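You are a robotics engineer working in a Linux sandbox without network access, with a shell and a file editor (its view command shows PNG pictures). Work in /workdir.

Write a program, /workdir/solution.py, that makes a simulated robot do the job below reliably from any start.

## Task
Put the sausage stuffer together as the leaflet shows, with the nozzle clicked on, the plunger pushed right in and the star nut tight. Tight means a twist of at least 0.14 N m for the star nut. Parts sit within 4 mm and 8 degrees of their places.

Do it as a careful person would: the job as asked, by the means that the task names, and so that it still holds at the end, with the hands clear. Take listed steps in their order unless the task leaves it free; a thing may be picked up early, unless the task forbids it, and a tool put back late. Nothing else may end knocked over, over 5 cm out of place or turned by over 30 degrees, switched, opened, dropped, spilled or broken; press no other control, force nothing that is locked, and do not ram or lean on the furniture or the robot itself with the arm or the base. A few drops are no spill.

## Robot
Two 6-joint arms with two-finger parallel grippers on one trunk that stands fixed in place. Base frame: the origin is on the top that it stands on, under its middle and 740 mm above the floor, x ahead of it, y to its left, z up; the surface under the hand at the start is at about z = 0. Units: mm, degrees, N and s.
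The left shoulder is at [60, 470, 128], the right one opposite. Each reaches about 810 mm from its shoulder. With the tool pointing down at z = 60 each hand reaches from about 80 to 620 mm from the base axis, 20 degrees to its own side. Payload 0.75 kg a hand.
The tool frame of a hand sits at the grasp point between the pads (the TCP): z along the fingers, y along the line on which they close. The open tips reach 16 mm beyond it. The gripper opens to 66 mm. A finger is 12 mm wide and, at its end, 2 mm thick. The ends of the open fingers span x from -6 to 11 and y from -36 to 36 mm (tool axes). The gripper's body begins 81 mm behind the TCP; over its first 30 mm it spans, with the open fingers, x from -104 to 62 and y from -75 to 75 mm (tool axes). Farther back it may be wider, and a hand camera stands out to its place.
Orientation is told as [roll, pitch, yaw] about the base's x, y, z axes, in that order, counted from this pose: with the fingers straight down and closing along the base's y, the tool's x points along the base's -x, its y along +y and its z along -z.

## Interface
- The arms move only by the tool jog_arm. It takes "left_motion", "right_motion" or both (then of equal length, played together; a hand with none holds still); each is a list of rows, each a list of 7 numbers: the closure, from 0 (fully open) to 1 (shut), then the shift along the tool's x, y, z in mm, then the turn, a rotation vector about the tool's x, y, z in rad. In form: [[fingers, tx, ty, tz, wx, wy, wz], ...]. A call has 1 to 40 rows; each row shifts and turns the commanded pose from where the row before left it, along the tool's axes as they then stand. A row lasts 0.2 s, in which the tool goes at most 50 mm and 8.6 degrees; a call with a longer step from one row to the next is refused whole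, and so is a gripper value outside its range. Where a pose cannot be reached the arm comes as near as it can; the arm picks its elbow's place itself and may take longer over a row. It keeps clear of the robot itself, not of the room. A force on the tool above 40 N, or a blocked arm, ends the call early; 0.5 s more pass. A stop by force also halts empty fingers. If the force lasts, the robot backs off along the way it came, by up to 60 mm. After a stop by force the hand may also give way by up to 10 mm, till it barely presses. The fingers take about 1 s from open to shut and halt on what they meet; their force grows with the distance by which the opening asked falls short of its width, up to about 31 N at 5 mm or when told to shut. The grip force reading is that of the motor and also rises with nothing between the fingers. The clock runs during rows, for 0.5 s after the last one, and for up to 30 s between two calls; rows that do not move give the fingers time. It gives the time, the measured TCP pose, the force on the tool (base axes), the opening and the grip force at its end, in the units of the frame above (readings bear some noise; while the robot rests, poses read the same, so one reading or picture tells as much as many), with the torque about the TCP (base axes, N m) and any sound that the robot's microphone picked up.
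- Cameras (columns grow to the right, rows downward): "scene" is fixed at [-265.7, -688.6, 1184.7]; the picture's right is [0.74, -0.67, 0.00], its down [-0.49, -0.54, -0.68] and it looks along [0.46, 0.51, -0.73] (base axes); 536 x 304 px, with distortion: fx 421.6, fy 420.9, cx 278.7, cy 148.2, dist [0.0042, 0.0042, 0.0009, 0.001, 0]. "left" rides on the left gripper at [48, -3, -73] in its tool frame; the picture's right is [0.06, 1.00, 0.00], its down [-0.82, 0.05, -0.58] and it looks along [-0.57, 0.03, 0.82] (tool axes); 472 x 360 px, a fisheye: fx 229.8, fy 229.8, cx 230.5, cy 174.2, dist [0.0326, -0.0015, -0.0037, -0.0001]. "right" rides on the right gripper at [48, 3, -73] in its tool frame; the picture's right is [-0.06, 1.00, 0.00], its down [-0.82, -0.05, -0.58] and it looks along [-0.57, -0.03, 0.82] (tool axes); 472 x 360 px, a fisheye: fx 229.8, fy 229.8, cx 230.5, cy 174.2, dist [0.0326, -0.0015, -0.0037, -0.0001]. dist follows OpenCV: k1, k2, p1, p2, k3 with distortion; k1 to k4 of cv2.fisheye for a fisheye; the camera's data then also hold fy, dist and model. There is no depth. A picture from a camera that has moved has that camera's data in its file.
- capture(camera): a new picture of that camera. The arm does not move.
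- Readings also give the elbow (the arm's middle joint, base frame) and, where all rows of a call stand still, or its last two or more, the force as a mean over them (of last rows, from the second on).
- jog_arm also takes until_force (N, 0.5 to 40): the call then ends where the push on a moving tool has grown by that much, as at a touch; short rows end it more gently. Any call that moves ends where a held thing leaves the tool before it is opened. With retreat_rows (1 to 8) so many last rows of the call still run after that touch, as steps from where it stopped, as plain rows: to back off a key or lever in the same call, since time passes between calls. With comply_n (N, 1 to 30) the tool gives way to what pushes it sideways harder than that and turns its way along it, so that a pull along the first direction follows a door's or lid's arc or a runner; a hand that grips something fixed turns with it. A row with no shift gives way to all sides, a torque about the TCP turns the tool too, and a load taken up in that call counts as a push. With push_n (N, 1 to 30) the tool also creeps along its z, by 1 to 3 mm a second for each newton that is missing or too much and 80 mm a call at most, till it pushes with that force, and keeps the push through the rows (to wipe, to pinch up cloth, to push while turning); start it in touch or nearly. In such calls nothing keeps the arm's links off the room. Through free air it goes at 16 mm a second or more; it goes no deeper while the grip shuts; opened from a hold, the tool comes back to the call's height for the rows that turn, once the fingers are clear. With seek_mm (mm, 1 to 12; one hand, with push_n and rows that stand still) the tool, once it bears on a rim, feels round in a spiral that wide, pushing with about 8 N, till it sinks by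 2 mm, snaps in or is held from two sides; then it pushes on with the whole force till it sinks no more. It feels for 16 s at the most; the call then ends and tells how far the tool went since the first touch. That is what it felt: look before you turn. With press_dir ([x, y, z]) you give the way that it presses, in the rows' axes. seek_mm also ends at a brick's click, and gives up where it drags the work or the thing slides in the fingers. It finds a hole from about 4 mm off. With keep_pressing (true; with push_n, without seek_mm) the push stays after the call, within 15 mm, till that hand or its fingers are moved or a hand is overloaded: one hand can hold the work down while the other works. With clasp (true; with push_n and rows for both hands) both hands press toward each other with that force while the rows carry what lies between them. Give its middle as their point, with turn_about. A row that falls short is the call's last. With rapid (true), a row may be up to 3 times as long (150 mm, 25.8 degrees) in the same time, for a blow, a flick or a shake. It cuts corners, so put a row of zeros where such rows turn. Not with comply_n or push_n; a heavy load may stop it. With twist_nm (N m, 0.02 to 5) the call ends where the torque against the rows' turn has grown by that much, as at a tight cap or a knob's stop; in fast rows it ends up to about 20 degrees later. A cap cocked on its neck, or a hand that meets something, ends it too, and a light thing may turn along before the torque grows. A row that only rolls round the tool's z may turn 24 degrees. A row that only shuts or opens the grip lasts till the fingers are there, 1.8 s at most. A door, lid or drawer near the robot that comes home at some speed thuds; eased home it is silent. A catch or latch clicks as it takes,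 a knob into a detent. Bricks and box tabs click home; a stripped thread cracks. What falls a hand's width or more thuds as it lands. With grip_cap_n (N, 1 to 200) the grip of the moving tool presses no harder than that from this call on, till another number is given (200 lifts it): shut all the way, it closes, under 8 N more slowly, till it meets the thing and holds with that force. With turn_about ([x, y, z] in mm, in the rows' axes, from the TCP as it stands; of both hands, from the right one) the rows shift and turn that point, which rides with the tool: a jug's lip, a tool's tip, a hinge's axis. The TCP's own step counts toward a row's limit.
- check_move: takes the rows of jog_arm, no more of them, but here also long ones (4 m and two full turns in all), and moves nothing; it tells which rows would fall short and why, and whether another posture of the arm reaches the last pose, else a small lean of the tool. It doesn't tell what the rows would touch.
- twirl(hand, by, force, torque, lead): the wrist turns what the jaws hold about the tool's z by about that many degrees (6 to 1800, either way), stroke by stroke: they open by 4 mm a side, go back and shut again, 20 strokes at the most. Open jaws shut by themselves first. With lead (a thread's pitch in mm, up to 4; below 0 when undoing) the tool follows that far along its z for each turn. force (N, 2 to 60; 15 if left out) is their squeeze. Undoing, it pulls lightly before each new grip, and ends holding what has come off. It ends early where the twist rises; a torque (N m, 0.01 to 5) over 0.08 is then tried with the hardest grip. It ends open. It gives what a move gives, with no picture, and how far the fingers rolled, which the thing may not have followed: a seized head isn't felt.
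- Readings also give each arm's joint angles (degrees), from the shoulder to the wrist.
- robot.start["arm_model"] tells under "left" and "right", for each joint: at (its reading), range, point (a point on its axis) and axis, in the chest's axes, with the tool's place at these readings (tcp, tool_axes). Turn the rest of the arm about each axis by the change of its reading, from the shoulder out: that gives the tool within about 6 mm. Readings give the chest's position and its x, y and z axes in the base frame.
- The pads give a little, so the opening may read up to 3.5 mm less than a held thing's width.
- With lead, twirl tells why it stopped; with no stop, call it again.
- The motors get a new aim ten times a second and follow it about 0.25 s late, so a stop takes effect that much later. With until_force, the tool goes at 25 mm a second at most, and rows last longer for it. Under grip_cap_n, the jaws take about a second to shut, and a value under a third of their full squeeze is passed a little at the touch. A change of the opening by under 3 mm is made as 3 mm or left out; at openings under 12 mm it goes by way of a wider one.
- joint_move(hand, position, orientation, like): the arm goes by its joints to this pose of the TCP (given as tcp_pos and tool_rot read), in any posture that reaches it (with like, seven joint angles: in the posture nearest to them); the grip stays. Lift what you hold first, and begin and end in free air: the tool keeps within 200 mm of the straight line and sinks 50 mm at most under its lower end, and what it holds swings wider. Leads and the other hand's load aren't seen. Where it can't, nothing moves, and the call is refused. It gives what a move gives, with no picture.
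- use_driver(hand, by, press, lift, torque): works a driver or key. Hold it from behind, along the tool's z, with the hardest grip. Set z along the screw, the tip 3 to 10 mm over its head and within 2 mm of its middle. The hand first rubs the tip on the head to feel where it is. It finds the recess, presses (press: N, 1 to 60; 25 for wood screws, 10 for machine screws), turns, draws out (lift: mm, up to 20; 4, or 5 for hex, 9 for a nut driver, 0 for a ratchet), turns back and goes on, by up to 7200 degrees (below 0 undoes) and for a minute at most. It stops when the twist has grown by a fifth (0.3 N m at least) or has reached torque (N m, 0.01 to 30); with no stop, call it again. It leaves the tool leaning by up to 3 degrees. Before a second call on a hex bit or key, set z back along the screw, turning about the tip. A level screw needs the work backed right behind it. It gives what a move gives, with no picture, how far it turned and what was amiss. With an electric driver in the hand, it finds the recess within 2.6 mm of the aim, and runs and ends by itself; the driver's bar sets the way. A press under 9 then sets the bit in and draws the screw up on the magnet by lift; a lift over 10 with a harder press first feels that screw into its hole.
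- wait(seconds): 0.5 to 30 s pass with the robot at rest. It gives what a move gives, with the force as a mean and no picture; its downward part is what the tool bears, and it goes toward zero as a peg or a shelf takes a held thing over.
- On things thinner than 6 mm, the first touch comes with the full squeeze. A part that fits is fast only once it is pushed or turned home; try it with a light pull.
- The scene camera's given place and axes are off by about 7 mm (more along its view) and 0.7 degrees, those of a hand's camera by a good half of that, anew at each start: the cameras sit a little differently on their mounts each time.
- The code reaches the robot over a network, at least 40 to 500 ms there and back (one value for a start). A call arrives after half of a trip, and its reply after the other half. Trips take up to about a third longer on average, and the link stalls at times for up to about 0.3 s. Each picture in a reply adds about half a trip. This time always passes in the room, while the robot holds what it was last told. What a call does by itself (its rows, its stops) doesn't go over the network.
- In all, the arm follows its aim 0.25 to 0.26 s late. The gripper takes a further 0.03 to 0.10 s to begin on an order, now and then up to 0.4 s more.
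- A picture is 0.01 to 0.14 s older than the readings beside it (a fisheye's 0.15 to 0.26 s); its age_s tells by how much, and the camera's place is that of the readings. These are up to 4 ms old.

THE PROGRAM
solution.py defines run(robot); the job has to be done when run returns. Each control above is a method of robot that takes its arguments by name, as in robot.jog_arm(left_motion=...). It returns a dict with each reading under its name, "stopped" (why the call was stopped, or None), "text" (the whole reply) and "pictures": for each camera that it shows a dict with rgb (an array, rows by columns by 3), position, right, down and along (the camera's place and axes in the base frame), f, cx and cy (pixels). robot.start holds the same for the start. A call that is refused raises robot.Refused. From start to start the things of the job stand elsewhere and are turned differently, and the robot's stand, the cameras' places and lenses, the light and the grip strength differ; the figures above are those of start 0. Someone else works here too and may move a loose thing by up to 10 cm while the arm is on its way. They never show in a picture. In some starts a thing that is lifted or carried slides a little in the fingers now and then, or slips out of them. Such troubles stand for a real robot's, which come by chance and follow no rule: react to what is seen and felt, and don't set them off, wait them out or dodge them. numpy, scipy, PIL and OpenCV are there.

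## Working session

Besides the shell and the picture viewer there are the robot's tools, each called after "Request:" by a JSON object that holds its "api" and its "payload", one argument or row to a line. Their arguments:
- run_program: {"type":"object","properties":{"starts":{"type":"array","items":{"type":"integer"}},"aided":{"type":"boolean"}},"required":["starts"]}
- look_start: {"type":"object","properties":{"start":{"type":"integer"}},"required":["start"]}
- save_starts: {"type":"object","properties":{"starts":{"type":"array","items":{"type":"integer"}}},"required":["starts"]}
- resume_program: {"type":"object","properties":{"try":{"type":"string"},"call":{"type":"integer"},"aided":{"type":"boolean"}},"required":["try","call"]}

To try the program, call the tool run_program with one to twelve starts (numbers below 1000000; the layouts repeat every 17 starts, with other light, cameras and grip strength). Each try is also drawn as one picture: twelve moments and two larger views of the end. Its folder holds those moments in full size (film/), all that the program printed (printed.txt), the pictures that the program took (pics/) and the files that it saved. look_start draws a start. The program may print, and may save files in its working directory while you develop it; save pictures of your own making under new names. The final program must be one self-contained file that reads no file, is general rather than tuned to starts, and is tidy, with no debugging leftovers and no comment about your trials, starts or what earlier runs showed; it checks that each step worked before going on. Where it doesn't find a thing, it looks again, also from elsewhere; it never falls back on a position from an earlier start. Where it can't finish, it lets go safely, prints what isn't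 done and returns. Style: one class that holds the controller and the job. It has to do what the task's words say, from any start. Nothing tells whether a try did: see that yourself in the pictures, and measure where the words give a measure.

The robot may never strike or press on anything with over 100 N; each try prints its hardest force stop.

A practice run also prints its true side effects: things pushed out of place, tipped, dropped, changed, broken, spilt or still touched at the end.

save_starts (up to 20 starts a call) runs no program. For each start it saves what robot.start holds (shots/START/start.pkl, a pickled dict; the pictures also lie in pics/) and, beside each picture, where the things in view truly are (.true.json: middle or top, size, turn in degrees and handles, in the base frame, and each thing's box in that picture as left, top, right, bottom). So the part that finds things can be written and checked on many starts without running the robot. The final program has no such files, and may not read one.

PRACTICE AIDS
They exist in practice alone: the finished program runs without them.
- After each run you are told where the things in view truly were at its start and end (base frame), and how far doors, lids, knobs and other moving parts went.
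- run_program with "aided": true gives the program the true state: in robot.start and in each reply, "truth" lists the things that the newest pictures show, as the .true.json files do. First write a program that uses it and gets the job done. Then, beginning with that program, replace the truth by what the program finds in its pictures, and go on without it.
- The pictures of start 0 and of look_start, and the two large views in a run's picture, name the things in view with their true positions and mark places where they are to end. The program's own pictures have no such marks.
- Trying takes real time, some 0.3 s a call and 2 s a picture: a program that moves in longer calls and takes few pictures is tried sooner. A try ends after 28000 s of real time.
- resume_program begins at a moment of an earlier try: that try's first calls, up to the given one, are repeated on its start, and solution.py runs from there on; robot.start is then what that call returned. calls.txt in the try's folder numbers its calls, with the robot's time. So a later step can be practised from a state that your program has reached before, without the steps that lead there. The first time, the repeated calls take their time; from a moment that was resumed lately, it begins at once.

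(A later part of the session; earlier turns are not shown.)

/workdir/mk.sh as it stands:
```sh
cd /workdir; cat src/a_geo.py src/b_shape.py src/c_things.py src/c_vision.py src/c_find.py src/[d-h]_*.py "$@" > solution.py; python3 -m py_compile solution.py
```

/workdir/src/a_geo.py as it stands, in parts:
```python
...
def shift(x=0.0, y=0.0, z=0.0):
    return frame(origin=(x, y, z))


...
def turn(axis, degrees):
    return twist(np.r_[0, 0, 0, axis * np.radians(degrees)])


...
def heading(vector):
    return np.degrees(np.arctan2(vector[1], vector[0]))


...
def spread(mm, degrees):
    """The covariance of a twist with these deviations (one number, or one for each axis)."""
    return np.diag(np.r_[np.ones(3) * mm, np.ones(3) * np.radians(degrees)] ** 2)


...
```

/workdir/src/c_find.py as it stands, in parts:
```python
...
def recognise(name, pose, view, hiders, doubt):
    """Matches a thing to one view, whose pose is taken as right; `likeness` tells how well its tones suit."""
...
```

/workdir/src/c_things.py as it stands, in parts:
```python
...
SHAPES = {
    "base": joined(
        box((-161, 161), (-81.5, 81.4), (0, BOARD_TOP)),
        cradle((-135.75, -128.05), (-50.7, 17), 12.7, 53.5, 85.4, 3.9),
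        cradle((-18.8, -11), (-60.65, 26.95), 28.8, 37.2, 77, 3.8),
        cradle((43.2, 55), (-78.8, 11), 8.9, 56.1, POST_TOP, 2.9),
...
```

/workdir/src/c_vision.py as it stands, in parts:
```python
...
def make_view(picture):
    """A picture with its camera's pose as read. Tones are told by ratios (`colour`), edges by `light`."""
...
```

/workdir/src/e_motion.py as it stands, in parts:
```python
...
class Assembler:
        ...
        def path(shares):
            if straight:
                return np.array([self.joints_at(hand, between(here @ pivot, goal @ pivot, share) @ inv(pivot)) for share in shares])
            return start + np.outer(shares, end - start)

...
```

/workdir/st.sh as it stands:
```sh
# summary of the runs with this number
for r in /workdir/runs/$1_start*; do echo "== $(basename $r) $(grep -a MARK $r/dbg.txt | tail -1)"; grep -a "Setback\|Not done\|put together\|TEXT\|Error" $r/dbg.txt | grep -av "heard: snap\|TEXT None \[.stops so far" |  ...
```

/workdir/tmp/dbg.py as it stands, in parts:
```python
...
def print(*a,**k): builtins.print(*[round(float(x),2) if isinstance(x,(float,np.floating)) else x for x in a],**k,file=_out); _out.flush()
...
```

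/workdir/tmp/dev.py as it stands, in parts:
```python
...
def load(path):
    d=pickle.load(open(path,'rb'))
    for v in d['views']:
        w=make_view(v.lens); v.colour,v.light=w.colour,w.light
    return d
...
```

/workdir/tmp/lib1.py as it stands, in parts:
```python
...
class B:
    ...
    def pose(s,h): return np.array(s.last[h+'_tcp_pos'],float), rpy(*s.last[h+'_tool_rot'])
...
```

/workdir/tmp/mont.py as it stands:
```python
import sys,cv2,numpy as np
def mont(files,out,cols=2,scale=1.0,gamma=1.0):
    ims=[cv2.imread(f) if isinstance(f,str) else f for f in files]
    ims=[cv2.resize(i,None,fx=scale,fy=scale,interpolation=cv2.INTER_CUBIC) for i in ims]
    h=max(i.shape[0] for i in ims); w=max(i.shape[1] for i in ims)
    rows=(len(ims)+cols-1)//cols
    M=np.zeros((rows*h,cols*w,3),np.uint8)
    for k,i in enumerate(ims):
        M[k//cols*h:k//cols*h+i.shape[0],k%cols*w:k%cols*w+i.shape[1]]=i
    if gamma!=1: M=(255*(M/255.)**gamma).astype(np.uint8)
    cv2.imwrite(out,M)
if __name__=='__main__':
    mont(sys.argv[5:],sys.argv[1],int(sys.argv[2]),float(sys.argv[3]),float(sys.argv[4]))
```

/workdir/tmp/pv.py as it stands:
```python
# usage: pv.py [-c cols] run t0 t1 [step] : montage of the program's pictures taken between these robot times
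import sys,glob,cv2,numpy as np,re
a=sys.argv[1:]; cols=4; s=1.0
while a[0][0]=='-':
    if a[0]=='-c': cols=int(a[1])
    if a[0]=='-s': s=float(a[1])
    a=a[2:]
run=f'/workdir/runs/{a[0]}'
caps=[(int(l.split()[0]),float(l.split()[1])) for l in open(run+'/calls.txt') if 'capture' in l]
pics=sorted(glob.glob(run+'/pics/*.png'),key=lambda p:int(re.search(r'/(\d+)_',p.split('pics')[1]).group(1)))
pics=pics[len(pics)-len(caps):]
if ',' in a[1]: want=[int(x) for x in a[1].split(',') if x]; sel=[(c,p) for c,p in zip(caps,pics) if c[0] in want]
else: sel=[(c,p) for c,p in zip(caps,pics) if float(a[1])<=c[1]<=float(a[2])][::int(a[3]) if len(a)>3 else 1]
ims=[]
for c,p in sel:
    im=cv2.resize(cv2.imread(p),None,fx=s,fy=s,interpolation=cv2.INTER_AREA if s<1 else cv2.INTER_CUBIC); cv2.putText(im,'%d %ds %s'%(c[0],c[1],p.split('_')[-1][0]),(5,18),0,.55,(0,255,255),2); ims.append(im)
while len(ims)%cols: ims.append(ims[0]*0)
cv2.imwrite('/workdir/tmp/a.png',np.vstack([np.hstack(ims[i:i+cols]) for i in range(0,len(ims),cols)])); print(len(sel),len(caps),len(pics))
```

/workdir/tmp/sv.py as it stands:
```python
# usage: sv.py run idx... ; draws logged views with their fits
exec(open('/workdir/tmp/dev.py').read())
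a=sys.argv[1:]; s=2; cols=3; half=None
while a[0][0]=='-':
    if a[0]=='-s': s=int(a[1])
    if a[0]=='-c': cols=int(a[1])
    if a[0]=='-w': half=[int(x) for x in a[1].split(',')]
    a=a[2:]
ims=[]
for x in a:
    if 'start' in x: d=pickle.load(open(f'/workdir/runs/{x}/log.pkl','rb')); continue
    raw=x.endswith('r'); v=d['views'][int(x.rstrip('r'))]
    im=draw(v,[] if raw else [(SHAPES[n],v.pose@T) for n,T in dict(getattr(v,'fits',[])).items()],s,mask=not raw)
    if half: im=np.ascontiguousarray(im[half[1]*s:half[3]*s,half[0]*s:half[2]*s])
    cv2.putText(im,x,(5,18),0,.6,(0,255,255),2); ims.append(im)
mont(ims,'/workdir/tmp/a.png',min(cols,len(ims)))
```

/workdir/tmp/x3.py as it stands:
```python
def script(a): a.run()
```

View /workdir/tmp/a.png

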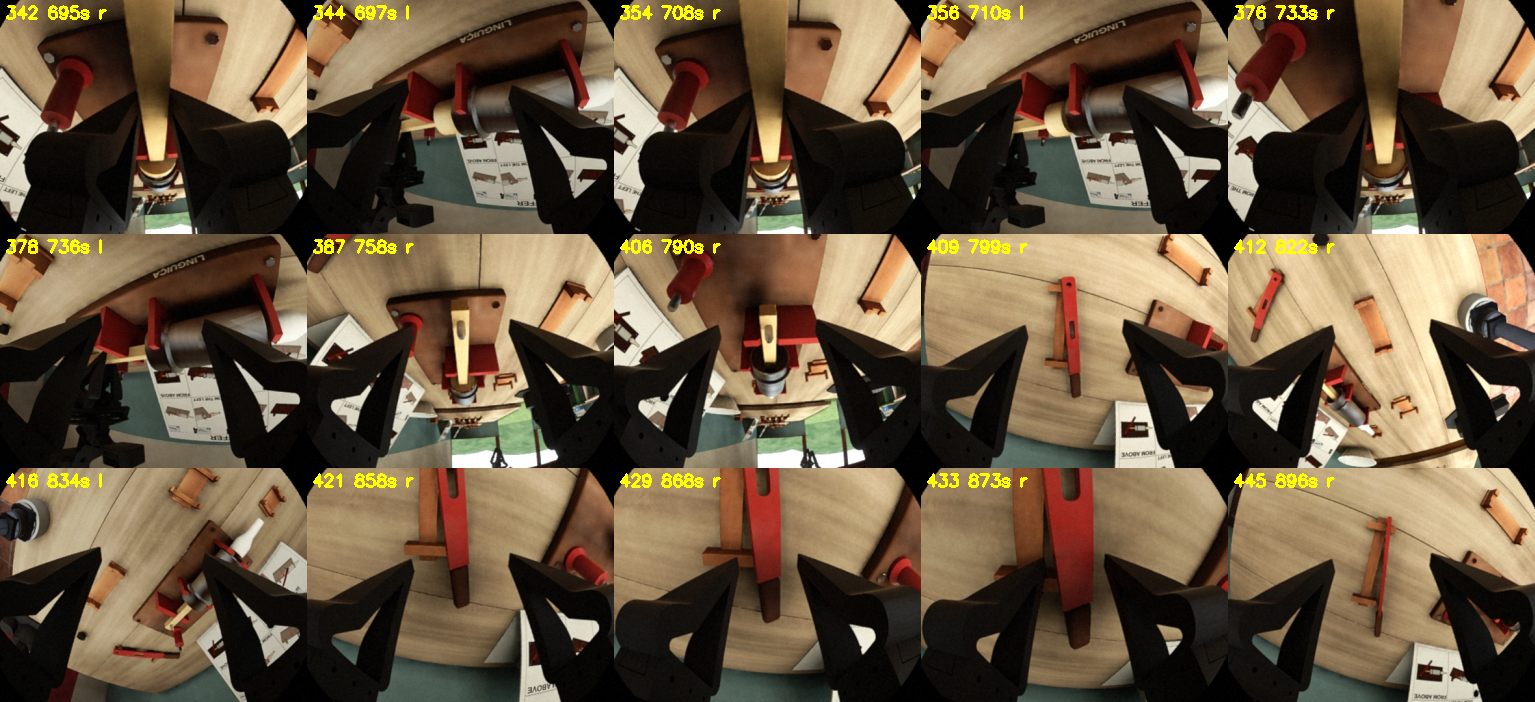

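```bash
cd /workdir && ls shots | tr '\n' ' '; python3 - <<'EOF'
import json,glob
for s in range(17):
    best={}
    for f in glob.glob(f'shots/{s}/pics/*.true.json')+glob.glob(f'shots/{s}/*.true.json'):
        d=json.load(open(f)); d=d if isinstance(d,list) else d.get('things',d)
        for t in d:
            if 'lever' in t['name']: best[t['name']]={k:v for k,v in t.items() if k in('centre','yaw','tilt','size')}
    print(s,best.get('stuffer lever'),'| rest',best.get('lever rest',{}).get('centre'),best.get('lever rest',{}).get('yaw'),best.get('lever rest',{}).get('size') if s==0 else '')
EOF
cat tmp/dev.py | head -60; sed -n 1,162p src/c_vision.py
```

```text
0 1 10 11 12 13 14 15 16 2 3 4 5 6 7 8 9 0 {'centre': [570.0, -306.0, 8.0], 'size': [249.0, 24.0, 14.0], 'yaw': -90.0, 'tilt': 0} | rest [561.0, -272.0, 8.0] 180.0 [180.0, 50.0, 16.0]
1 {'centre': [388.0, -239.0, 8.0], 'size': [249.0, 24.0, 14.0], 'yaw': -69.0, 'tilt': 0} | rest [411.0, -235.0, 8.0] -169.0 
2 {'centre': [455.0, -230.0, 8.0], 'size': [249.0, 24.0, 14.0], 'yaw': -106.0, 'tilt': 0} | rest None None 
3 {'centre': [434.0, -319.0, 6.0], 'size': [249.0, 24.0, 14.0], 'yaw': 108.0, 'tilt': 1} | rest [546.0, -272.0, 8.0] 175.0 
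4 {'centre': [394.0, -205.0, 6.0], 'size': [249.0, 24.0, 14.0], 'yaw': -175.0, 'tilt': 1} | rest [380.0, -290.0, 8.0] 180.0 
5 {'centre': [415.0, -196.0, 8.0], 'size': [249.0, 24.0, 14.0], 'yaw': 88.0, 'tilt': 0} | rest [430.0, -240.0, 8.0] -180.0 
6 {'centre': [480.0, -390.0, 8.0], 'size': [249.0, 24.0, 14.0], 'yaw': -141.0, 'tilt': 0} | rest [551.0, -314.0, 8.0] -167.0 
7 {'centre': [431.0, -126.0, 6.0], 'size': [249.0, 24.0, 14.0], 'yaw': -136.0, 'tilt': 1} | rest None None 
8 {'centre': [487.0, -272.0, 6.0], 'size': [249.0, 24.0, 14.0], 'yaw': 174.0, 'tilt': 1} | rest None None 
9 {'centre': [491.0, -247.0, 18.0], 'size': [249.0, 24.0, 14.0], 'yaw': 20.0, 'tilt': 23} | rest [467.0, -280.0, 8.0] -169.0 
10 {'centre': [443.0, -280.0, 7.0], 'size': [249.0, 24.0, 14.0], 'yaw': -60.0, 'tilt': 2} | rest [505.0, -295.0, 8.0] -154.0 
11 {'centre': [496.0, -252.0, 9.0], 'size': [249.0, 24.0, 14.0], 'yaw': 28.0, 'tilt': 3} | rest [587.0, -239.0, 8.0] 147.0 
12 {'centre': [469.0, -169.0, 6.0], 'size': [249.0, 24.0, 14.0], 'yaw': -135.0, 'tilt': 1} | rest None None 
13 {'centre': [454.0, -303.0, 8.0], 'size': [249.0, 24.0, 14.0], 'yaw': -104.0, 'tilt': 0} | rest [418.0, -291.0, 8.0] 172.0 
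14 {'centre': [554.0, -242.0, 8.0], 'size': [249.0, 24.0, 14.0], 'yaw': -91.0, 'tilt': 0} | rest [506.0, -268.0, 8.0] -179.0 
15 {'centre': [467.0, -201.0, 6.0], 'size': [249.0, 24.0, 14.0], 'yaw': 87.0, 'tilt': 1} | rest [380.0, -390.0, 8.0] 180.0 
16 {'centre': [462.0, -177.0, 15.0], 'size': [249.0, 24.0, 14.0], 'yaw': 37.0, 'tilt': 5} | rest [472.0, -216.0, 8.0] 171.0 
import sys,pickle,glob,time
sys.path.insert(0,'/workdir/tmp')
from mont import mont
ORDER=['a_geo','b_shape','c_things','c_vision','c_find','d_arm','e_motion','f_look','g_hand','h_job']
import os
for _f in ORDER:
    if os.path.exists(f'/workdir/src/{_f}.py') and _f<'e': exec(compile(open(f'/workdir/src/{_f}.py').read(),_f,'exec'))
exec(compile(''.join(open(f'/workdir/src/{_f}.py').read() for _f in ORDER if _f>='e' and os.path.exists(f'/workdir/src/{_f}.py')),'cls','exec'))
np.set_printoptions(suppress=True,linewidth=200,precision=2)
def draw(view,items,s=2,gamma=.75,hiders=(),mask=True,crop=None):
    im=cv2.resize(np.ascontiguousarray(view.lens['rgb'][:,:,::-1]),None,fx=s,fy=s,interpolation=cv2.INTER_CUBIC)
    im=(255*(im/255.)**gamma).astype(np.uint8)
    if mask:
        b=cv2.resize(view.blocked,None,fx=s,fy=s,interpolation=cv2.INTER_NEAREST); im[(b-cv2.erode(b,np.ones((2,2))))>0]=(255,0,255)
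    for k,(m,T) in enumerate(items):
        v=seen_edges(view,m,T,[it for j,it in enumerate(items) if j!=k]+list(hiders))
        for p in v.pixels: cv2.circle(im,tuple(np.round(((p+.5)*s-.5)*16).astype(int)),int(6+2*s),[(0,255,0),(255,255,0),(0,255,255),(255,128,0)][k%4],-1,cv2.LINE_AA,4)
    if crop is not None:
        c,r=crop; c=project(view,apply(inv(view.pose),c)); r=np.ones(2,int)*r
        x,y=np.clip(c,r,np.array([472,360])-r).astype(int); im=im[(y-r[1])*s:(y+r[1])*s,(x-r[0])*s:(x+r[0])*s]
    return np.ascontiguousarray(im[::-1,::-1])
def readpose(r,h): return frame(Rotation.from_euler('xyz',r[h+'_tool_rot'],degrees=True).as_matrix(),r[h+'_tcp_pos'])@turn(Y,180)
def dd(T): return untwist(T)*[1,1,1,57.3,57.3,57.3]
import json
NAMES={'stuffer barrel':'barrel','plunger':'plunger','stuffer lever':'lever','sausage nozzle':'nozzle','star nut':'nut','leaflet':'leaflet'}
def truth_of(st):
    out={}
    for f in glob.glob(f'/workdir/shots/{st%17}/pics/*.true.json'):
        for t in json.load(open(f))['things']: out[NAMES.get(t['name'],t['name'])]=t
    return out
def load(path):
    d=pickle.load(open(path,'rb'))
    for v in d['views']:
        w=make_view(v.lens); v.colour,v.light=w.colour,w.light
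    return d
HEIGHT=dict(barrel=42,nozzle=30,plunger=32,lever=10,nut=11,leaflet=0)
def rect(v,T,xs,ys,s=10,plane=None):
    eye=apply(inv(T),v.pose[:3,3]); 
    side=unit(np.cross(X,eye*[0,1,1])) if plane is None else plane
    gx,gy=np.meshgrid(np.arange(xs[0],xs[1],1/s),np.arange(ys[0],ys[1],1/s))
    P=gx[...,None]*X+gy[...,None]*side
    im=cv2.remap(np.ascontiguousarray(v.lens['rgb'][:,:,::-1]),project(v,apply(inv(v.pose)@T,P)).astype(np.float32),None,cv2.INTER_CUBIC)
    for x in range(int(np.ceil(xs[0]/5))*5,xs[1],5):
        c=int((x-xs[0])*s); im[:12 if x%10 else 22,c]=(0,0,255); im[-12:,c]=(0,0,255); im[::6,c]=(0,255,0)
        if x%10==0: cv2.putText(im,str(x),(c+2,32),0,.45,(0,0,255),1)
    for y in range(int(np.ceil(ys[0]/5))*5,ys[1],5):
        im[int((y-ys[0])*s),::6]=(0,255,0)
    cv2.putText(im,'eye %d %d'%(eye[0],np.hypot(*eye[1:])),(5,im.shape[0]-18),0,.5,(0,0,0),1)
    return im
def ray(v,px,py,s=1,off=(0,0)):
    """ray (camera axes) of a pixel in the rotated, scaled viewer picture"""
    u=471-(off[0]+(px+.5)/s-.5); w=359-(off[1]+(py+.5)/s-.5); L=v.lens
    p=cv2.fisheye.undistortPoints(np.array([[[u,w]]],float),np.array([[L['f'],0,L['cx']],[0,L['fy'],L['cy']],[0,0,1]]),np.array(L['dist'][:4],float))[0,0]
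    return unit(np.r_[p,1])
def hit(v,T,r,axis,val):
    C=inv(T)@v.pose; d=C[:3,:3]@r; return C[:3,3]+d*(val-C[axis,3])/d[axis]


# ---------------------------------------------------------------- pictures

CHANNEL_WEIGHTS = np.float32([1, 2, 2])    # of brightness, redness and blueness


def project(view, points):
    """The pixels of points given in the camera's axes."""
    k = view.lens["dist"]
    radius = np.hypot(points[..., 0], points[..., 1]) + 1e-9
    off_axis = np.arctan2(radius, points[..., 2])
    square = np.minimum(off_axis, 1.45) ** 2
    scale = off_axis * (1 + square * (k[0] + square * (k[1] + square * (k[2] + square * k[3])))) / radius
    return points[..., :2] * scale[..., None] * (view.lens["f"], view.lens["fy"]) + (view.lens["cx"], view.lens["cy"])


def sample(image, pixels, outside=0):
    """Reads an image between its pixels; `pixels` is an array of rows by columns by 2."""
    return cv2.remap(image, pixels.astype(np.float32), None, cv2.INTER_LINEAR, borderValue=(outside,) * 4)


def make_view(picture):
    """A picture with its camera's pose as read. Tones are told by ratios (`colour`), edges by `light`."""
    rgb = cv2.GaussianBlur(picture["rgb"].astype(np.float32), (0, 0), 0.7) + 12
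    colour, light = (np.dstack([image.mean(2), image[..., 0] - image[..., 1], image[..., 2] - image[..., 1]])
                     for image in (np.log(rgb), rgb ** 1.5))
    axes = Rotation.from_matrix(np.array([picture["right"], picture["down"], picture["along"]]).T).as_matrix()
    rows, columns = np.indices(rgb.shape[:2])
    free = np.hypot(columns - picture["cx"], rows - picture["cy"]) < 1.13 * picture["f"]    # the lens's circle
    foot = 42 if np.percentile(picture["rgb"][-6:], 90) < 45 else 3    # the gripper's body may show at the lower edge
    free[:3] = free[-foot:] = free[:, :3] = free[:, -3:] = False
    return Record(lens=picture, colour=colour, light=light * CHANNEL_WEIGHTS, blocked=np.uint8(~free),
                  read=frame(axes, picture["position"]), edge_maps=None, tones=None)


def cover(view, body, pose, border=0):
    """Where a shape covers the picture, with a border of so many pixels."""
    covered, into = np.zeros_like(view.blocked), inv(view.pose) @ pose
    for corners in body.corners:
        facets = apply(into, corners[ConvexHull(corners).simplices])
        shares = np.linspace(0, 1, 8, endpoint=False)[:, None]
        outlines = facets[:, :, None] + shares * (np.roll(facets, -1, 1) - facets)[:, :, None]
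        for points in outlines.reshape(len(facets), -1, 3):
            if points[:, 2].max() > 0:
                points[:, 2] = np.maximum(points[:, 2], 0)
                cv2.fillPoly(covered, [np.round(project(view, points)).astype(np.int32)], 1)
    return cv2.dilate(covered, cv2.getStructuringElement(cv2.MORPH_ELLIPSE, (2 * border + 1,) * 2))


def seen_edges(view, body, pose, hiders):
    """The edge samples that the view should show: points, pixels, normals and weights."""
    into = inv(view.pose) @ pose
    eye = inv(into)[:3, 3]
    points, tangents = outline(body, eye)
    pixels = project(view, apply(into, points))
    keep = sample(view.blocked, pixels[None], 1)[0] == 0
    keep[keep] = ~hidden(body, eye, points[keep], -0.35)
    for other, place in hiders:
        relative = inv(place) @ pose
        keep[keep] = ~hidden(other, apply(relative, eye), apply(relative, points[keep]), 0.7)
    points, pixels = points[keep], pixels[keep]
    along = (project(view, apply(into, points + 0.1 * tangents[keep])) - pixels) * 10 * SAMPLE_STEP
    return Record(points=points, pixels=pixels, normals=unit(along[:, ::-1] * (1, -1)), into=into,
                  weights=np.minimum(np.linalg.norm(along, axis=1) / 4, 1.5))


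def strength(step):
    """How surely a step of this contrast is an edge, from 0 to 1."""
    return step ** 2 / (step ** 2 + 0.1 ** 2)


def nearest_edges(view, seen, reach):
    """For each expected edge sample, how many pixels to its side the picture has an edge, and how surely."""
    offsets = np.arange(-int(2.5 * reach) - 2, int(2.5 * reach) + 2.1, 0.5)
    lines = seen.pixels[:, None] + offsets[:, None] * seen.normals[:, None]
    aside = seen.normals[:, None, ::-1] * (1, -1)
    profiles = sum(sample(view.light, lines + k * aside) for k in (-1, 0, 1))
    steps = np.linalg.norm(profiles[:, 4:] - profiles[:, :-4], axis=2)
    before, middle, after = steps[:, :-2], steps[:, 1:-1], steps[:, 2:]
    peaks = (middle >= before) & (middle > after) & (sample(view.blocked, lines, 1)[:, 3:-3] == 0)
    places = offsets[3:-3] + 0.25 * np.clip((before - after) / np.minimum(before + after - 2 * middle, -1e-6), -1, 1)
    scores = peaks * strength(1.3 * middle / (profiles[:, 5:-1, 0] + profiles[:, 1:-5, 0] + 1)) * np.exp(-0.5 * (places / reach) ** 2)
    best = np.arange(len(scores)), scores.argmax(1)
    return places[best], scores[best] * seen.weights


def edge_terms(view, body, pose, hiders, reach):
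    """Matches a shape's edges to the picture, looking about `reach` pixels to their sides.

    Gives the normal equations for a twist of the pose, the weight of the edges that were found and
    that of all edges in view.
    """
    seen = seen_edges(view, body, pose, hiders)
    if len(seen.points) < 8:
        return np.zeros((6, 6)), np.zeros(6), 0.0, 0.0
    places, weights = nearest_edges(view, seen, reach)
    slopes = np.stack([((project(view, apply(seen.into, seen.points + 0.05 * axis)) - seen.pixels) * seen.normals).sum(1) / 0.05
                       for axis in (X, Y, Z)], axis=1)
    slopes = np.c_[slopes, np.cross(seen.points, slopes)]
    weighted = slopes.T * weights / (1.5 * reach) ** 2
    return weighted @ slopes, weighted @ places, weights.sum(), seen.weights.sum()


def fit(body, pose, views, hiders, prior, reaches=(4, 3, 2, 1.5, 1, 1, 1)):
    """Fits a shape's pose to its edges in the views, each of whose cameras may be off by its slack.

    `prior` is the covariance of the given pose in its own axes. The result has the pose, the share
    of the edges that were found (`support`), their `weight` and the pose's `information`.
    """
    start, own = pose, np.zeros((len(views), 6))
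    for reach in reaches:
        information, pull, terms, found, total = np.zeros((6, 6)), np.zeros(6), [], 0.0, 1e-9
        for view, offset in zip(views, own):
            matrix, vector, weight, size = edge_terms(view, body, pose @ twist(offset), hiders, reach)
            carry = adjoint(inv(pose) @ view.pose)
            slack = carry @ view.slack @ carry.T
            give = np.linalg.inv(np.eye(6) + matrix @ slack)
            terms.append((slack, give @ matrix, give @ (vector + matrix @ offset)))
            information, pull, found, total = information + terms[-1][1], pull + terms[-1][2], found + weight, total + size
        stiffness = np.linalg.inv(prior)
        step = np.linalg.solve(information + stiffness, pull - stiffness @ untwist(inv(start) @ pose))
        pose = pose @ twist(step)
        own = [slack @ (vector - matrix @ step) for slack, matrix, vector in terms]
    return Record(pose=pose, support=found / total, weight=found, information=(information + information.T) / 2)


def edge_maps(view):
    """For eight directions, how much of an edge runs across that direction near each pixel."""
    if view.edge_maps is None:
        right, down = (cv2.Sobel(view.colour * CHANNEL_WEIGHTS, -1, *order) / 4 for order in ((1, 0), (0, 1)))
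        maps = np.array([strength(np.linalg.norm(right * np.cos(a) + down * np.sin(a), axis=2)) for a in np.arange(8) * np.pi / 8])
        maps = np.array([cv2.GaussianBlur(m, (0, 0), 1.2) for m in maps - 0.7 * np.roll(maps, 4, axis=0)])
        view.edge_maps = np.where(view.blocked, 0.15, maps)
    return view.edge_maps


def best_match(body, pose, views, hiders, doubt):
    """Of many poses scattered about the given one, with the covariance `doubt`, the one that matches best."""
    chance = np.random.default_rng(0)
    for scale in (1.2, 0.4):
        steps = np.r_[np.zeros((1, 6)), chance.multivariate_normal(np.zeros(6), doubt * scale ** 2, 1500, check_valid="ignore")]
        trials = np.tile(np.eye(4), (len(steps), 1, 1))
        trials[:, :3, :3], trials[:, :3, 3] = Rotation.from_rotvec(steps[:, 3:]).as_matrix(), steps[:, :3]
        trials, scores = pose @ trials, np.zeros(len(steps))
        for view in views:
            seen, maps = seen_edges(view, body, pose, hiders), edge_maps(view)
            pick = slice(None, None, len(seen.points) // 250 + 1)
            into = inv(view.pose) @ trials
            pixels = project(view, seen.points[pick] @ into[:, :3, :3].transpose(0, 2, 1) + into[:, None, :3, 3])
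            pixels = np.clip(np.round(pixels).astype(int), 0, np.array(maps.shape[:0:-1]) - 1)
            bins = np.round(np.arctan2(*seen.normals[pick].T[::-1]) * 8 / np.pi).astype(int) % 8
            scores += maps[bins, pixels[..., 1], pixels[..., 0]] @ seen.weights[pick] * pick.step
        pose = trials[np.argmax(scores)]
    return pose


def match(body, pose, views, hiders, doubt):
    """Finds a shape near a pose that is known only roughly."""
    fits = [fit(body, best_match(body, pose, views, hiders, doubt), views, hiders, doubt),
            fit(body, pose, views, hiders, doubt, (9, 7, 5, 4, 3, 2, 1.5, 1, 1, 1))]
    return max(fits, key=lambda result: result.weight * result.support)
```

```bash
cd /workdir && sh mk.sh tmp/dbg.py tmp/x3.py; cat lg.sh; cat tmp/emb.py
```

```text
grep -v "base#\|bias\|fingers\|\] aim\|   sink" /workdir/runs/$1/dbg.txt | sed -n "/${2:-.}/,/${3:-NEVER}/p" | sed 's/  */ /g' | cut -c1-190
import sys,zlib,base64,pickle
raw=open(sys.argv[1],'rb').read()
open('/workdir/tmp/state.py','w').write('STATE=%r\n'%base64.b64encode(zlib.compress(raw)).decode()); print('call',pickle.loads(raw)['n'])
```

Request:
{"api": "run_program", "payload": {
  "starts": [52,55,60,54],
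  "aided": true
}}

```text
start 52: the program ran to its end; ended at 1399 s after 846 calls; force stops 0; side effects: none; picture: runs/046_start52/film.png
truly, at the start (base frame, mm): stuffer barrel middle [238.0, 155.0, 42.0], turned 30.0 degrees; plunger middle [207.0, -64.0, 33.0], turned -109.0 degrees; stuffer lever middle [388.0, -239.0, 8.0], turned -69.0 degrees; sausage nozzle middle [289.0, 354.0, 30.0], turned -108.0 degrees; star nut middle [447.0, 273.0, 11.0], turned 78.0 degrees; nozzle rest middle [289.0, 348.0, 13.0], turned -88.0 degrees; plunger rest middle [210.0, -57.0, 14.0], turned -109.0 degrees; barrel rest middle [234.0, 155.0, 15.0], turned -60.0 degrees; lever rest middle [411.0, -235.0, 8.0], turned -169.0 degrees; leaflet middle [693.0, -14.0, 133.0], turned -89.0 degrees
truly, at the end (base frame, mm): stuffer barrel middle [419.0, 119.0, 68.0], turned -1.0 degrees; plunger middle [420.0, 58.0, 68.0], turned -90.0 degrees; stuffer lever middle [403.0, -19.0, 78.0], turned 143.0 degrees; sausage nozzle middle [419.0, 225.0, 68.0], turned -1.0 degrees; star nut middle [490.0, -85.0, 93.0], turned -150.0 degrees; nozzle rest middle [288.0, 348.0, 13.0], turned -88.0 degrees; lever rest middle [411.0, -235.0, 8.0], turned -169.0 degrees; barrel rest middle [234.0, 155.0, 15.0], turned -59.0 degrees

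start 55: the program ran to its end; ended at 1501 s after 802 calls; force stops 1, the hardest at 40 N; side effects: none; picture: runs/046_start55/film.png
truly, at the start (base frame, mm): stuffer barrel middle [100.0, 159.0, 42.0], turned 22.0 degrees; plunger middle [123.0, -172.0, 33.0], turned -117.0 degrees; stuffer lever middle [394.0, -205.0, 6.0], turned -175.0 degrees; sausage nozzle middle [195.0, 370.0, 30.0], turned -108.0 degrees; star nut middle [376.0, 300.0, 11.0], turned 18.0 degrees; leaflet middle [608.0, 157.0, 133.0], turned -90.0 degrees; nozzle rest middle [195.0, 364.0, 13.0], turned -88.0 degrees; meat basin middle [580.0, 580.0, 36.0], turned -90.0 degrees; lever rest middle [380.0, -290.0, 8.0], turned 180.0 degrees; barrel rest middle [96.0, 159.0, 15.0], turned -68.0 degrees
truly, at the end (base frame, mm): stuffer barrel middle [319.0, 119.0, 68.0], turned -179.0 degrees; plunger middle [320.0, 58.0, 68.0], turned -89.0 degrees; stuffer lever middle [268.0, 42.0, 57.0], turned 139.0 degrees; sausage nozzle middle [319.0, 225.0, 67.0], turned 177.0 degrees; star nut middle [390.0, -85.0, 93.0], turned -142.0 degrees; nozzle rest middle [195.0, 363.0, 13.0], turned -94.0 degrees; lever rest middle [380.0, -290.0, 8.0], turned 180.0 degrees; meat basin middle [580.0, 580.0, 36.0], turned -90.0 degrees; plunger rest middle [126.0, -165.0, 14.0], turned -117.0 degrees; barrel rest middle [96.0, 159.0, 15.0], turned -68.0 degrees

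start 60: the program ran to its end; ended at 1422 s after 1013 calls; force stops 0; side effects: none; picture: runs/046_start60/film.png
truly, at the start (base frame, mm): stuffer barrel middle [285.0, 239.0, 42.0], turned 5.0 degrees; plunger middle [244.0, -76.0, 33.0], turned -96.0 degrees; stuffer lever middle [491.0, -247.0, 18.0], turned 20.0 degrees; sausage nozzle middle [459.0, 365.0, 30.0], turned -113.0 degrees; star nut middle [473.0, 284.0, 11.0], turned -106.0 degrees; plunger rest middle [244.0, -68.0, 14.0], turned -96.0 degrees; barrel rest middle [281.0, 241.0, 15.0], turned -85.0 degrees; nozzle rest middle [459.0, 360.0, 13.0], turned -93.0 degrees; lever rest middle [467.0, -280.0, 8.0], turned -169.0 degrees; leaflet middle [682.0, 111.0, 133.0], turned -86.0 degrees
truly, at the end (base frame, mm): stuffer barrel middle [421.0, 119.0, 68.0], turned -1.0 degrees; plunger middle [421.0, 58.0, 68.0], turned -90.0 degrees; stuffer lever middle [401.0, -21.0, 78.0], turned 144.0 degrees; sausage nozzle middle [421.0, 225.0, 68.0], turned -177.0 degrees; star nut middle [490.0, -85.0, 93.0], turned 28.0 degrees; nozzle rest middle [459.0, 360.0, 13.0], turned -93.0 degrees; barrel rest middle [281.0, 241.0, 15.0], turned -85.0 degrees; lever rest middle [467.0, -280.0, 8.0], turned -169.0 degrees

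start 54: the program ran to its end; ended at 1353 s after 871 calls; force stops 0; side effects: none; picture: runs/046_start54/film.png
truly, at the start (base frame, mm): stuffer barrel middle [271.0, 120.0, 42.0], turned 2.0 degrees; plunger middle [296.0, -127.0, 33.0], turned -96.0 degrees; stuffer lever middle [434.0, -319.0, 6.0], turned 108.0 degrees; sausage nozzle middle [367.0, 385.0, 30.0], turned -99.0 degrees; star nut middle [489.0, 254.0, 11.0], turned -128.0 degrees; plunger rest middle [297.0, -119.0, 14.0], turned -96.0 degrees; nozzle rest middle [368.0, 380.0, 13.0], turned -79.0 degrees; barrel rest middle [267.0, 121.0, 15.0], turned -88.0 degrees; lever rest middle [546.0, -272.0, 8.0], turned 175.0 degrees; leaflet middle [681.0, 48.0, 133.0], turned -81.0 degrees
truly, at the end (base frame, mm): stuffer barrel middle [419.0, 119.0, 68.0], turned -1.0 degrees; plunger middle [420.0, 58.0, 68.0], turned -90.0 degrees; stuffer lever middle [400.0, -21.0, 78.0], turned 144.0 degrees; sausage nozzle middle [419.0, 225.0, 68.0], turned -4.0 degrees; star nut middle [490.0, -85.0, 93.0], turned -88.0 degrees; nozzle rest middle [368.0, 380.0, 13.0], turned -79.0 degrees; lever rest middle [546.0, -272.0, 8.0], turned 175.0 degrees; plunger rest middle [297.0, -119.0, 14.0], turned -96.0 degrees; barrel rest middle [268.0, 121.0, 15.0], turned -88.0 degrees
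```

```bash
cd /workdir && sh st.sh 046 150; sh lg.sh 046_start55 "MARK fit_plunger" "MARK push_plunger2" | grep -v "wig\|bring\|gauge\|spot\|plan" | cut -c1-150
```

```text
== 046_start52 MARK tighten_nut call 845 t=1394
The stuffer is put together.
== 046_start54 MARK tighten_nut call 870 t=1348
The stuffer is put together.
== 046_start55 MARK tighten_nut call 801 t=1494
 [489] TEXT stopped in row 3 (right hand): the force on the tool passed its limit at 40 N (the readings are from after the stop); the commanded pose i
Setback while checking the plunger: stopped in row 3 (right hand): the force on the tool passed its limit at 40 N (the readings are from after the sto
 [797] TEXT None ["right hand out of reach, approached as far as the arm can: row 1 (row 1: the arm can't take that pose from this posture; short by 0
The stuffer is put together.
== 046_start60 MARK tighten_nut call 1012 t=1417
Setback while putting the lever on: the lever does not go down on the pin
The stuffer is put together.
MARK fit_plunger call 367 t=665
 part#69 s0.68 w81 l0.00 [323. -29.3 67.5] ypr -89.4 -2.4 0.1 plunger [91.5 -0.1 0.2 0.1 2.5 0.3]
683s [376] shove 91.54 [91.8 -2.3 -3.4 -0.1 -0.3 -0. ] [-4.2, -3.5, -1.1]
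685s [377] shove 68.91 [69.7 -0.7 -0.9 -0.2 -0.4 0.1] [-3.3, -4.4, -0.6]
687s [378] shove 46.27 [45.3 2.2 0.2 0. 0.1 -0.1] [-4.6, -4.0, -1.2]
689s [379] shove 23.64 [23.6 0.3 0.2 -0.1 0.1 -0. ] [-4.3, -4.8, -0.1]
691s [380] shove 1.0 [ 1.9 0.3 -3.1 0.2 -0.5 0.2] [-3.9, -7.1, -1.1]
692s [381] shove 4 [ 1.4 3.3 -1.9 0. -0.3 -0.4] [1.0, -6.9, 1.0]
694s [382] shove 8 [ 1.3 3.4 -1.7 -0.2 -0.3 -0.6] [-2.8, -12.5, -1.6]
 part#70 s0.89 w75 l0.00 [321.3 61.2 67.3] ypr -89.6 0.4 -0.5 plunger [ 1. -1.3 0.1 -0.5 -0.3 0.1]
MARK push_plunger call 388 t=702
 located#71 s0.94 w165 l0.84 [ 397. -199.5 1.7] ypr -174.2 0.9 -2.5 lever
736s [406] shut 23.5 32.5 [ 0.5 0.2 -0.2 -0.5 -0.8 0.1]
MARK leverheld call 409 t=739
772s [428] over [-0.5 0.3 11.6]
783s [438] over [0.1 0.7 4.1]
791s [445] over [-0.2 -0.1 4.6]
804s [456] on [-0.4 -0.7 -7.7]
817s [468] down [-0.5 1.7 1.7 2.2 -0.7 0.5] [-2.2, -4.3, 4.8]
 part#89,90 s0.89 w280 l0.00 [302.2 -19.1 79. ] ypr 145.4 0.4 1.0 lever [-0.2 1.3 0.7 1. -0.4 0.5]
 part#89,90 s0.88 w86 l0.00 [321.4 60.2 67.5] ypr -89.5 -0.1 0.0 plunger [ 2. -1.1 0.3 0. 0.2 0.2]
MARK fit_lever call 476 t=832
 part#91 s0.84 w47 l0.00 [321.3 59.9 67.8] ypr -89.6 0.1 -0.5 plunger [ 2.3 -1.2 0.5 -0.5 0. 0.1]
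860s [487] shove 2.31 [ 9.6 1.7 -1.3 -0.4 -0.6 -0.3] [-10.3, -17.0, 5.2]
861s [488] shove 1.0 [ 9.4 2.8 -2.4 -0.7 -1. -0.5] [-17.6, -32.5, 11.5]
 [489] TEXT stopped in row 3 (right hand): the force on the tool passed its limit at 40 N (the readings are from after the stop); the commanded pose i
Setback while checking the plunger: stopped in row 3 (right hand): the force on the tool passed its limit at 40 N (the readings are from after the sto
 [490] TEXT None ['stops so far: 1, the hardest at 40 N']
 [491] TEXT None ['stops so far: 1, the hardest at 40 N']
 [492] TEXT None ['stops so far: 1, the hardest at 40 N']
 [493] TEXT None ['stops so far: 1, the hardest at 40 N']
 [494] TEXT None ['stops so far: 1, the hardest at 40 N']
 [495] TEXT None ['stops so far: 1, the hardest at 40 N']
MARK push_plunger2 call 495 t=874
```

```bash
cd /workdir && python3 -c "
import json
d=json.load(open('shots/0/pics/000_scene.true.json')) if __import__('os').path.exists('shots/0/pics/000_scene.true.json') else None
print(d.keys() if d else None); print([t['name'] for t in d['things']]); print({k:v for k,v in d.items() if k!='things'})"; grep -ah "stuffer lever\|part#.* lever" runs/0[23]*/dbg.txt runs/046*/dbg.txt | grep -a "part#" | sed 's/.*s0/s0/; s/l0.00.*lever//; s/  */ /g' | tail -32 | paste - - ; sh lg.sh 046_start60 "MARK push_plunger call" "MARK leverheld" | grep -v "bring" | cut -c1-150 | head -24
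```

```text
dict_keys(['time_s', 'things'])
['stuffer barrel', 'plunger', 'stuffer lever', 'sausage nozzle', 'star nut', 'plunger rest', 'barrel rest', 'nozzle rest', 'lever rest', 'leaflet']
{'time_s': 0.0}
s0.85 w193 [ 0.3 -0.9 1.1 -0.4 0.2 -0.8]	s0.88 w269 [-0.7 0.7 0.6 1.1 -0.4 -0. ]
s0.83 w225 [ 0.5 -0.6 1. 0.6 -0.5 -0.1]	s0.94 w197 [-0.8 1.2 2.9 3.5 2.5 0.1]
s0.92 w188 [ 0.8 0.8 1.2 0. -0.3 0.4]	s0.82 w191 [-0.2 -1.6 0.7 -0.6 0.1 -0.4]
s0.88 w218 [ 0. -0.9 1.2 0.7 0.5 -0.1]	s0.87 w238 [ 0.2 -1.1 0.9 1.1 0.4 -0.5]
s0.91 w228 [-0.1 0.2 0.8 0.4 0. 0.1]	s0.92 w184 [-0.7 0.6 1.5 0.3 -0.4 0.8]
s0.88 w184 [-0.1 -0.4 1.6 -0.1 -0.4 -0.3]	s0.91 w203 [ 0.5 -0.3 0.8 0.5 -0.5 0.1]
s0.81 w232 [-0.6 -1.7 0.4 -2.9 0.4 -0.5]	s0.85 w202 [-0.2 -0.7 1. -1.5 -0.4 -0.6]
s0.87 w221 [-1.6 0.4 1.2 -0.1 -0.5 0.5]	s0.90 w234 [-0.7 3.4 0.5 1. -0.2 1.7]
s0.88 w255 [-0.7 0.2 0.5 0.8 -0.1 0.6]	s0.90 w255 [-0.5 -0.4 0.5 1.2 -0.3 -0. ]
s0.89 w261 [-1.8 -1.6 2.6 2.9 2.5 -1. ]	s0.90 w203 [-0. -0.5 0.9 -0. 0.1 0.1]
s0.90 w239 [-0.4 -1.5 0.7 0.5 -0.4 -0.6]	s0.91 w164 [-0.6 -0.4 1.5 -0. -0.3 0.2]
s0.83 w198 [ 0.1 -0.2 1.3 0.7 -0.5 -0.6]	s0.83 w219 [-1.5 0. 0.5 -0.6 -0.1 0.2]
s0.87 w218 [ 0.4 -0.2 1.8 0.1 0. -0.1]	s0.85 w194 [ 0. -0. 0.6 0.2 0.1 -0. ]
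s0.90 w268 [-1.8 -0.8 2.3 2.3 2.7 -0.5]	s0.86 w213 [-1.1 -1.1 1. 0.2 -0.5 -0.7]
s0.87 w174 [ 0.6 -2.3 1.4 -0.6 -0.2 -1.6]	s0.91 w182 [ 0.2 0.4 1.6 0.6 -0.3 -0.2]
s0.89 w280 [-0.2 1.3 0.7 1. -0.4 0.5]	s0.88 w169 [-0.6 0.6 1. -0.2 -0.3 0.4]
MARK push_plunger call 397 t=583
 located#71 s0.87 w154 l0.84 [ 497.1 -240.5 12.1] ypr 19.9 -0.5 1.0 lever
605s [407] relay 11.49 9 [185. 15. 5. 0. 0. 45.] [ 19. 0. 11.7 0. 180. 0. ]
605s [407] plan 7.32 [ 19. 0. 11.7 0. 180. 0. ] [ 19. 0. 11.7 0. 180. 0. ]
 spot#74 s0.82 w131 l0.79 [ 498.7 -242.1 7.8] ypr 19.7 1.4 0.3 lever
620s [412] replan 14.76 [ 19. 0. 11.7 0. 180. 0. ] [ 19. 0. 11.7 0. 180. 0. ]
 spot#75 s0.80 w143 l0.79 [ 498.8 -242.3 10.7] ypr 19.8 -0.2 -1.9 lever
 spot#76 s0.76 w150 l0.79 [ 498.7 -242.8 13.9] ypr 19.9 -1.8 -4.1 lever
639s [431] shut 23.2 33.4 [-0.5 0.4 1.5 0. -0.3 0. ]
 gauge#77 s0.71 w116 l0.00 [ 496.7 -242.8 64.1] ypr 20.1 -2.9 -5.5 lever 23.2 [-0.2 0.6 1.3 -1.2 0.1 -0.1]
 gauge#78 s0.67 w108 l0.00 [183.4 15.5 73.3] ypr 45.4 -0.3 -1.3 lever 23.2 [ 0.7 -0.2 0. -0.8 0.5 0.1]
 gauge9#78 s0.73 w119 l0.00 [183.4 15.3 74.3] ypr 45.4 -0.0 -8.1 lever 23.2 [ 0.6 -0.4 1.1 -7.6 0.2 0.1]
662s [446] laid [-0.2 -0.7 6.6 0.2 -0.3 0.1]
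 located#79 s0.94 w165 l0.83 [183.5 13.4 8.5] ypr 45.8 2.1 4.8 lever
682s [454] plan 2.24 [ 5.7 -0. 13.6 -177.3 0. 31.3] [ 5.7 -0. 13.6 -177.3 0. 31.3]
 spot#80 s0.97 w122 l0.92 [183.9 12.6 8.1] ypr 45.8 1.3 3.7 lever
691s [458] replan 2.08 [ 5.7 -0. 13.6 -177.3 0. 31.3] [ 5.7 -0. 13.6 -177.3 0. 31.3]
 spot#81 s0.97 w134 l0.93 [184. 12.4 7.8] ypr 45.8 1.1 3.3 lever
 spot#82 s0.97 w144 l0.94 [183.7 12.7 7.5] ypr 45.8 1.0 1.9 lever
707s [476] shut 23.5 33.4 [-0.6 -1. 1.3 0.3 0. 0. ]
 gauge#83 s0.96 w116 l0.00 [184.6 15.7 61.3] ypr 46.5 1.5 2.7 lever 23.5 [-0.3 -1. 0.1 -0.2 0.4 -0.1]
MARK leverheld call 479 t=710
```

```bash
cd /workdir && cat > tmp/t1.py <<'EOF'
exec(open('/workdir/tmp/dev.py').read())
import builtins
for run,idx in (('046_start60',(71,74,75,76,79,80,81)),):
    d=pickle.load(open(f'runs/{run}/log.pkl','rb'))
    for i in idx:
        v=d['views'][i]; w=make_view(v.lens); v.colour,v.light=w.colour,w.light
        P=v.pose@dict(v.fits)['lever']; P=shift(*P[:3,3])@turn(Z,heading(P[:,0]))
        hid=[(SHAPES[n],T) for n,T in v.places.items() if n!='lever']
        out=[]
        for roll in (-50,-25,0,25,50):
            f=recognise('lever',P@turn(X,roll),v,hid,spread((6,5,5),(6,2,3)))
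            out.append('%d:z%.0f r%.0f s%.2f w%d'%(roll,f.pose[2,3],np.degrees(np.arcsin(f.pose[2,1])),f.support,f.weight))
        print(i,' | '.join(out))
EOF
python3 tmp/t1.py; python3 tmp/sv.py -c 3 -s 1 046_start60 74 75 76
```

```text
71 -50:z13 r-18 s0.81 w145 | -25:z13 r-10 s0.85 w151 | 0:z12 r-2 s0.86 w114 | 25:z11 r9 s0.84 w150 | 50:z10 r11 s0.83 w147
74 -50:z9 r-10 s0.76 w163 | -25:z8 r-6 s0.81 w174 | 0:z8 r-4 s0.83 w133 | 25:z8 r11 s0.81 w131 | 50:z7 r9 s0.81 w173
75 -50:z11 r-9 s0.81 w196 | -25:z11 r-8 s0.82 w197 | 0:z11 r-7 s0.82 w195 | 25:z12 r10 s0.77 w138 | 50:z11 r7 s0.73 w138
76 -50:z15 r-13 s0.82 w216 | -25:z15 r-13 s0.82 w215 | 0:z15 r-13 s0.80 w211 | 25:z15 r6 s0.66 w175 | 50:z14 r6 s0.69 w170
79 -50:z5 r-15 s0.82 w145 | -25:z5 r-5 s0.91 w159 | 0:z8 r0 s0.94 w122 | 25:z7 r5 s0.93 w164 | 50:z6 r15 s0.83 w146
80 -50:z8 r-8 s0.93 w162 | -25:z8 r-6 s0.96 w147 | 0:z8 r-0 s0.97 w123 | 25:z8 r7 s0.94 w163 | 50:z8 r9 s0.93 w160
81 -50:z8 r-7 s0.95 w174 | -25:z8 r-6 s0.91 w171 | 0:z8 r-0 s0.97 w135 | 25:z8 r5 s0.96 w133 | 50:z9 r10 s0.93 w160
```

```bash
cd /workdir && python3 tmp/pv.py -c 5 -s 0.62 045_start52 591,595,600,604,617,635,641,651,656,715,717,747,766,774,779
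```

```text
15 155 155
```

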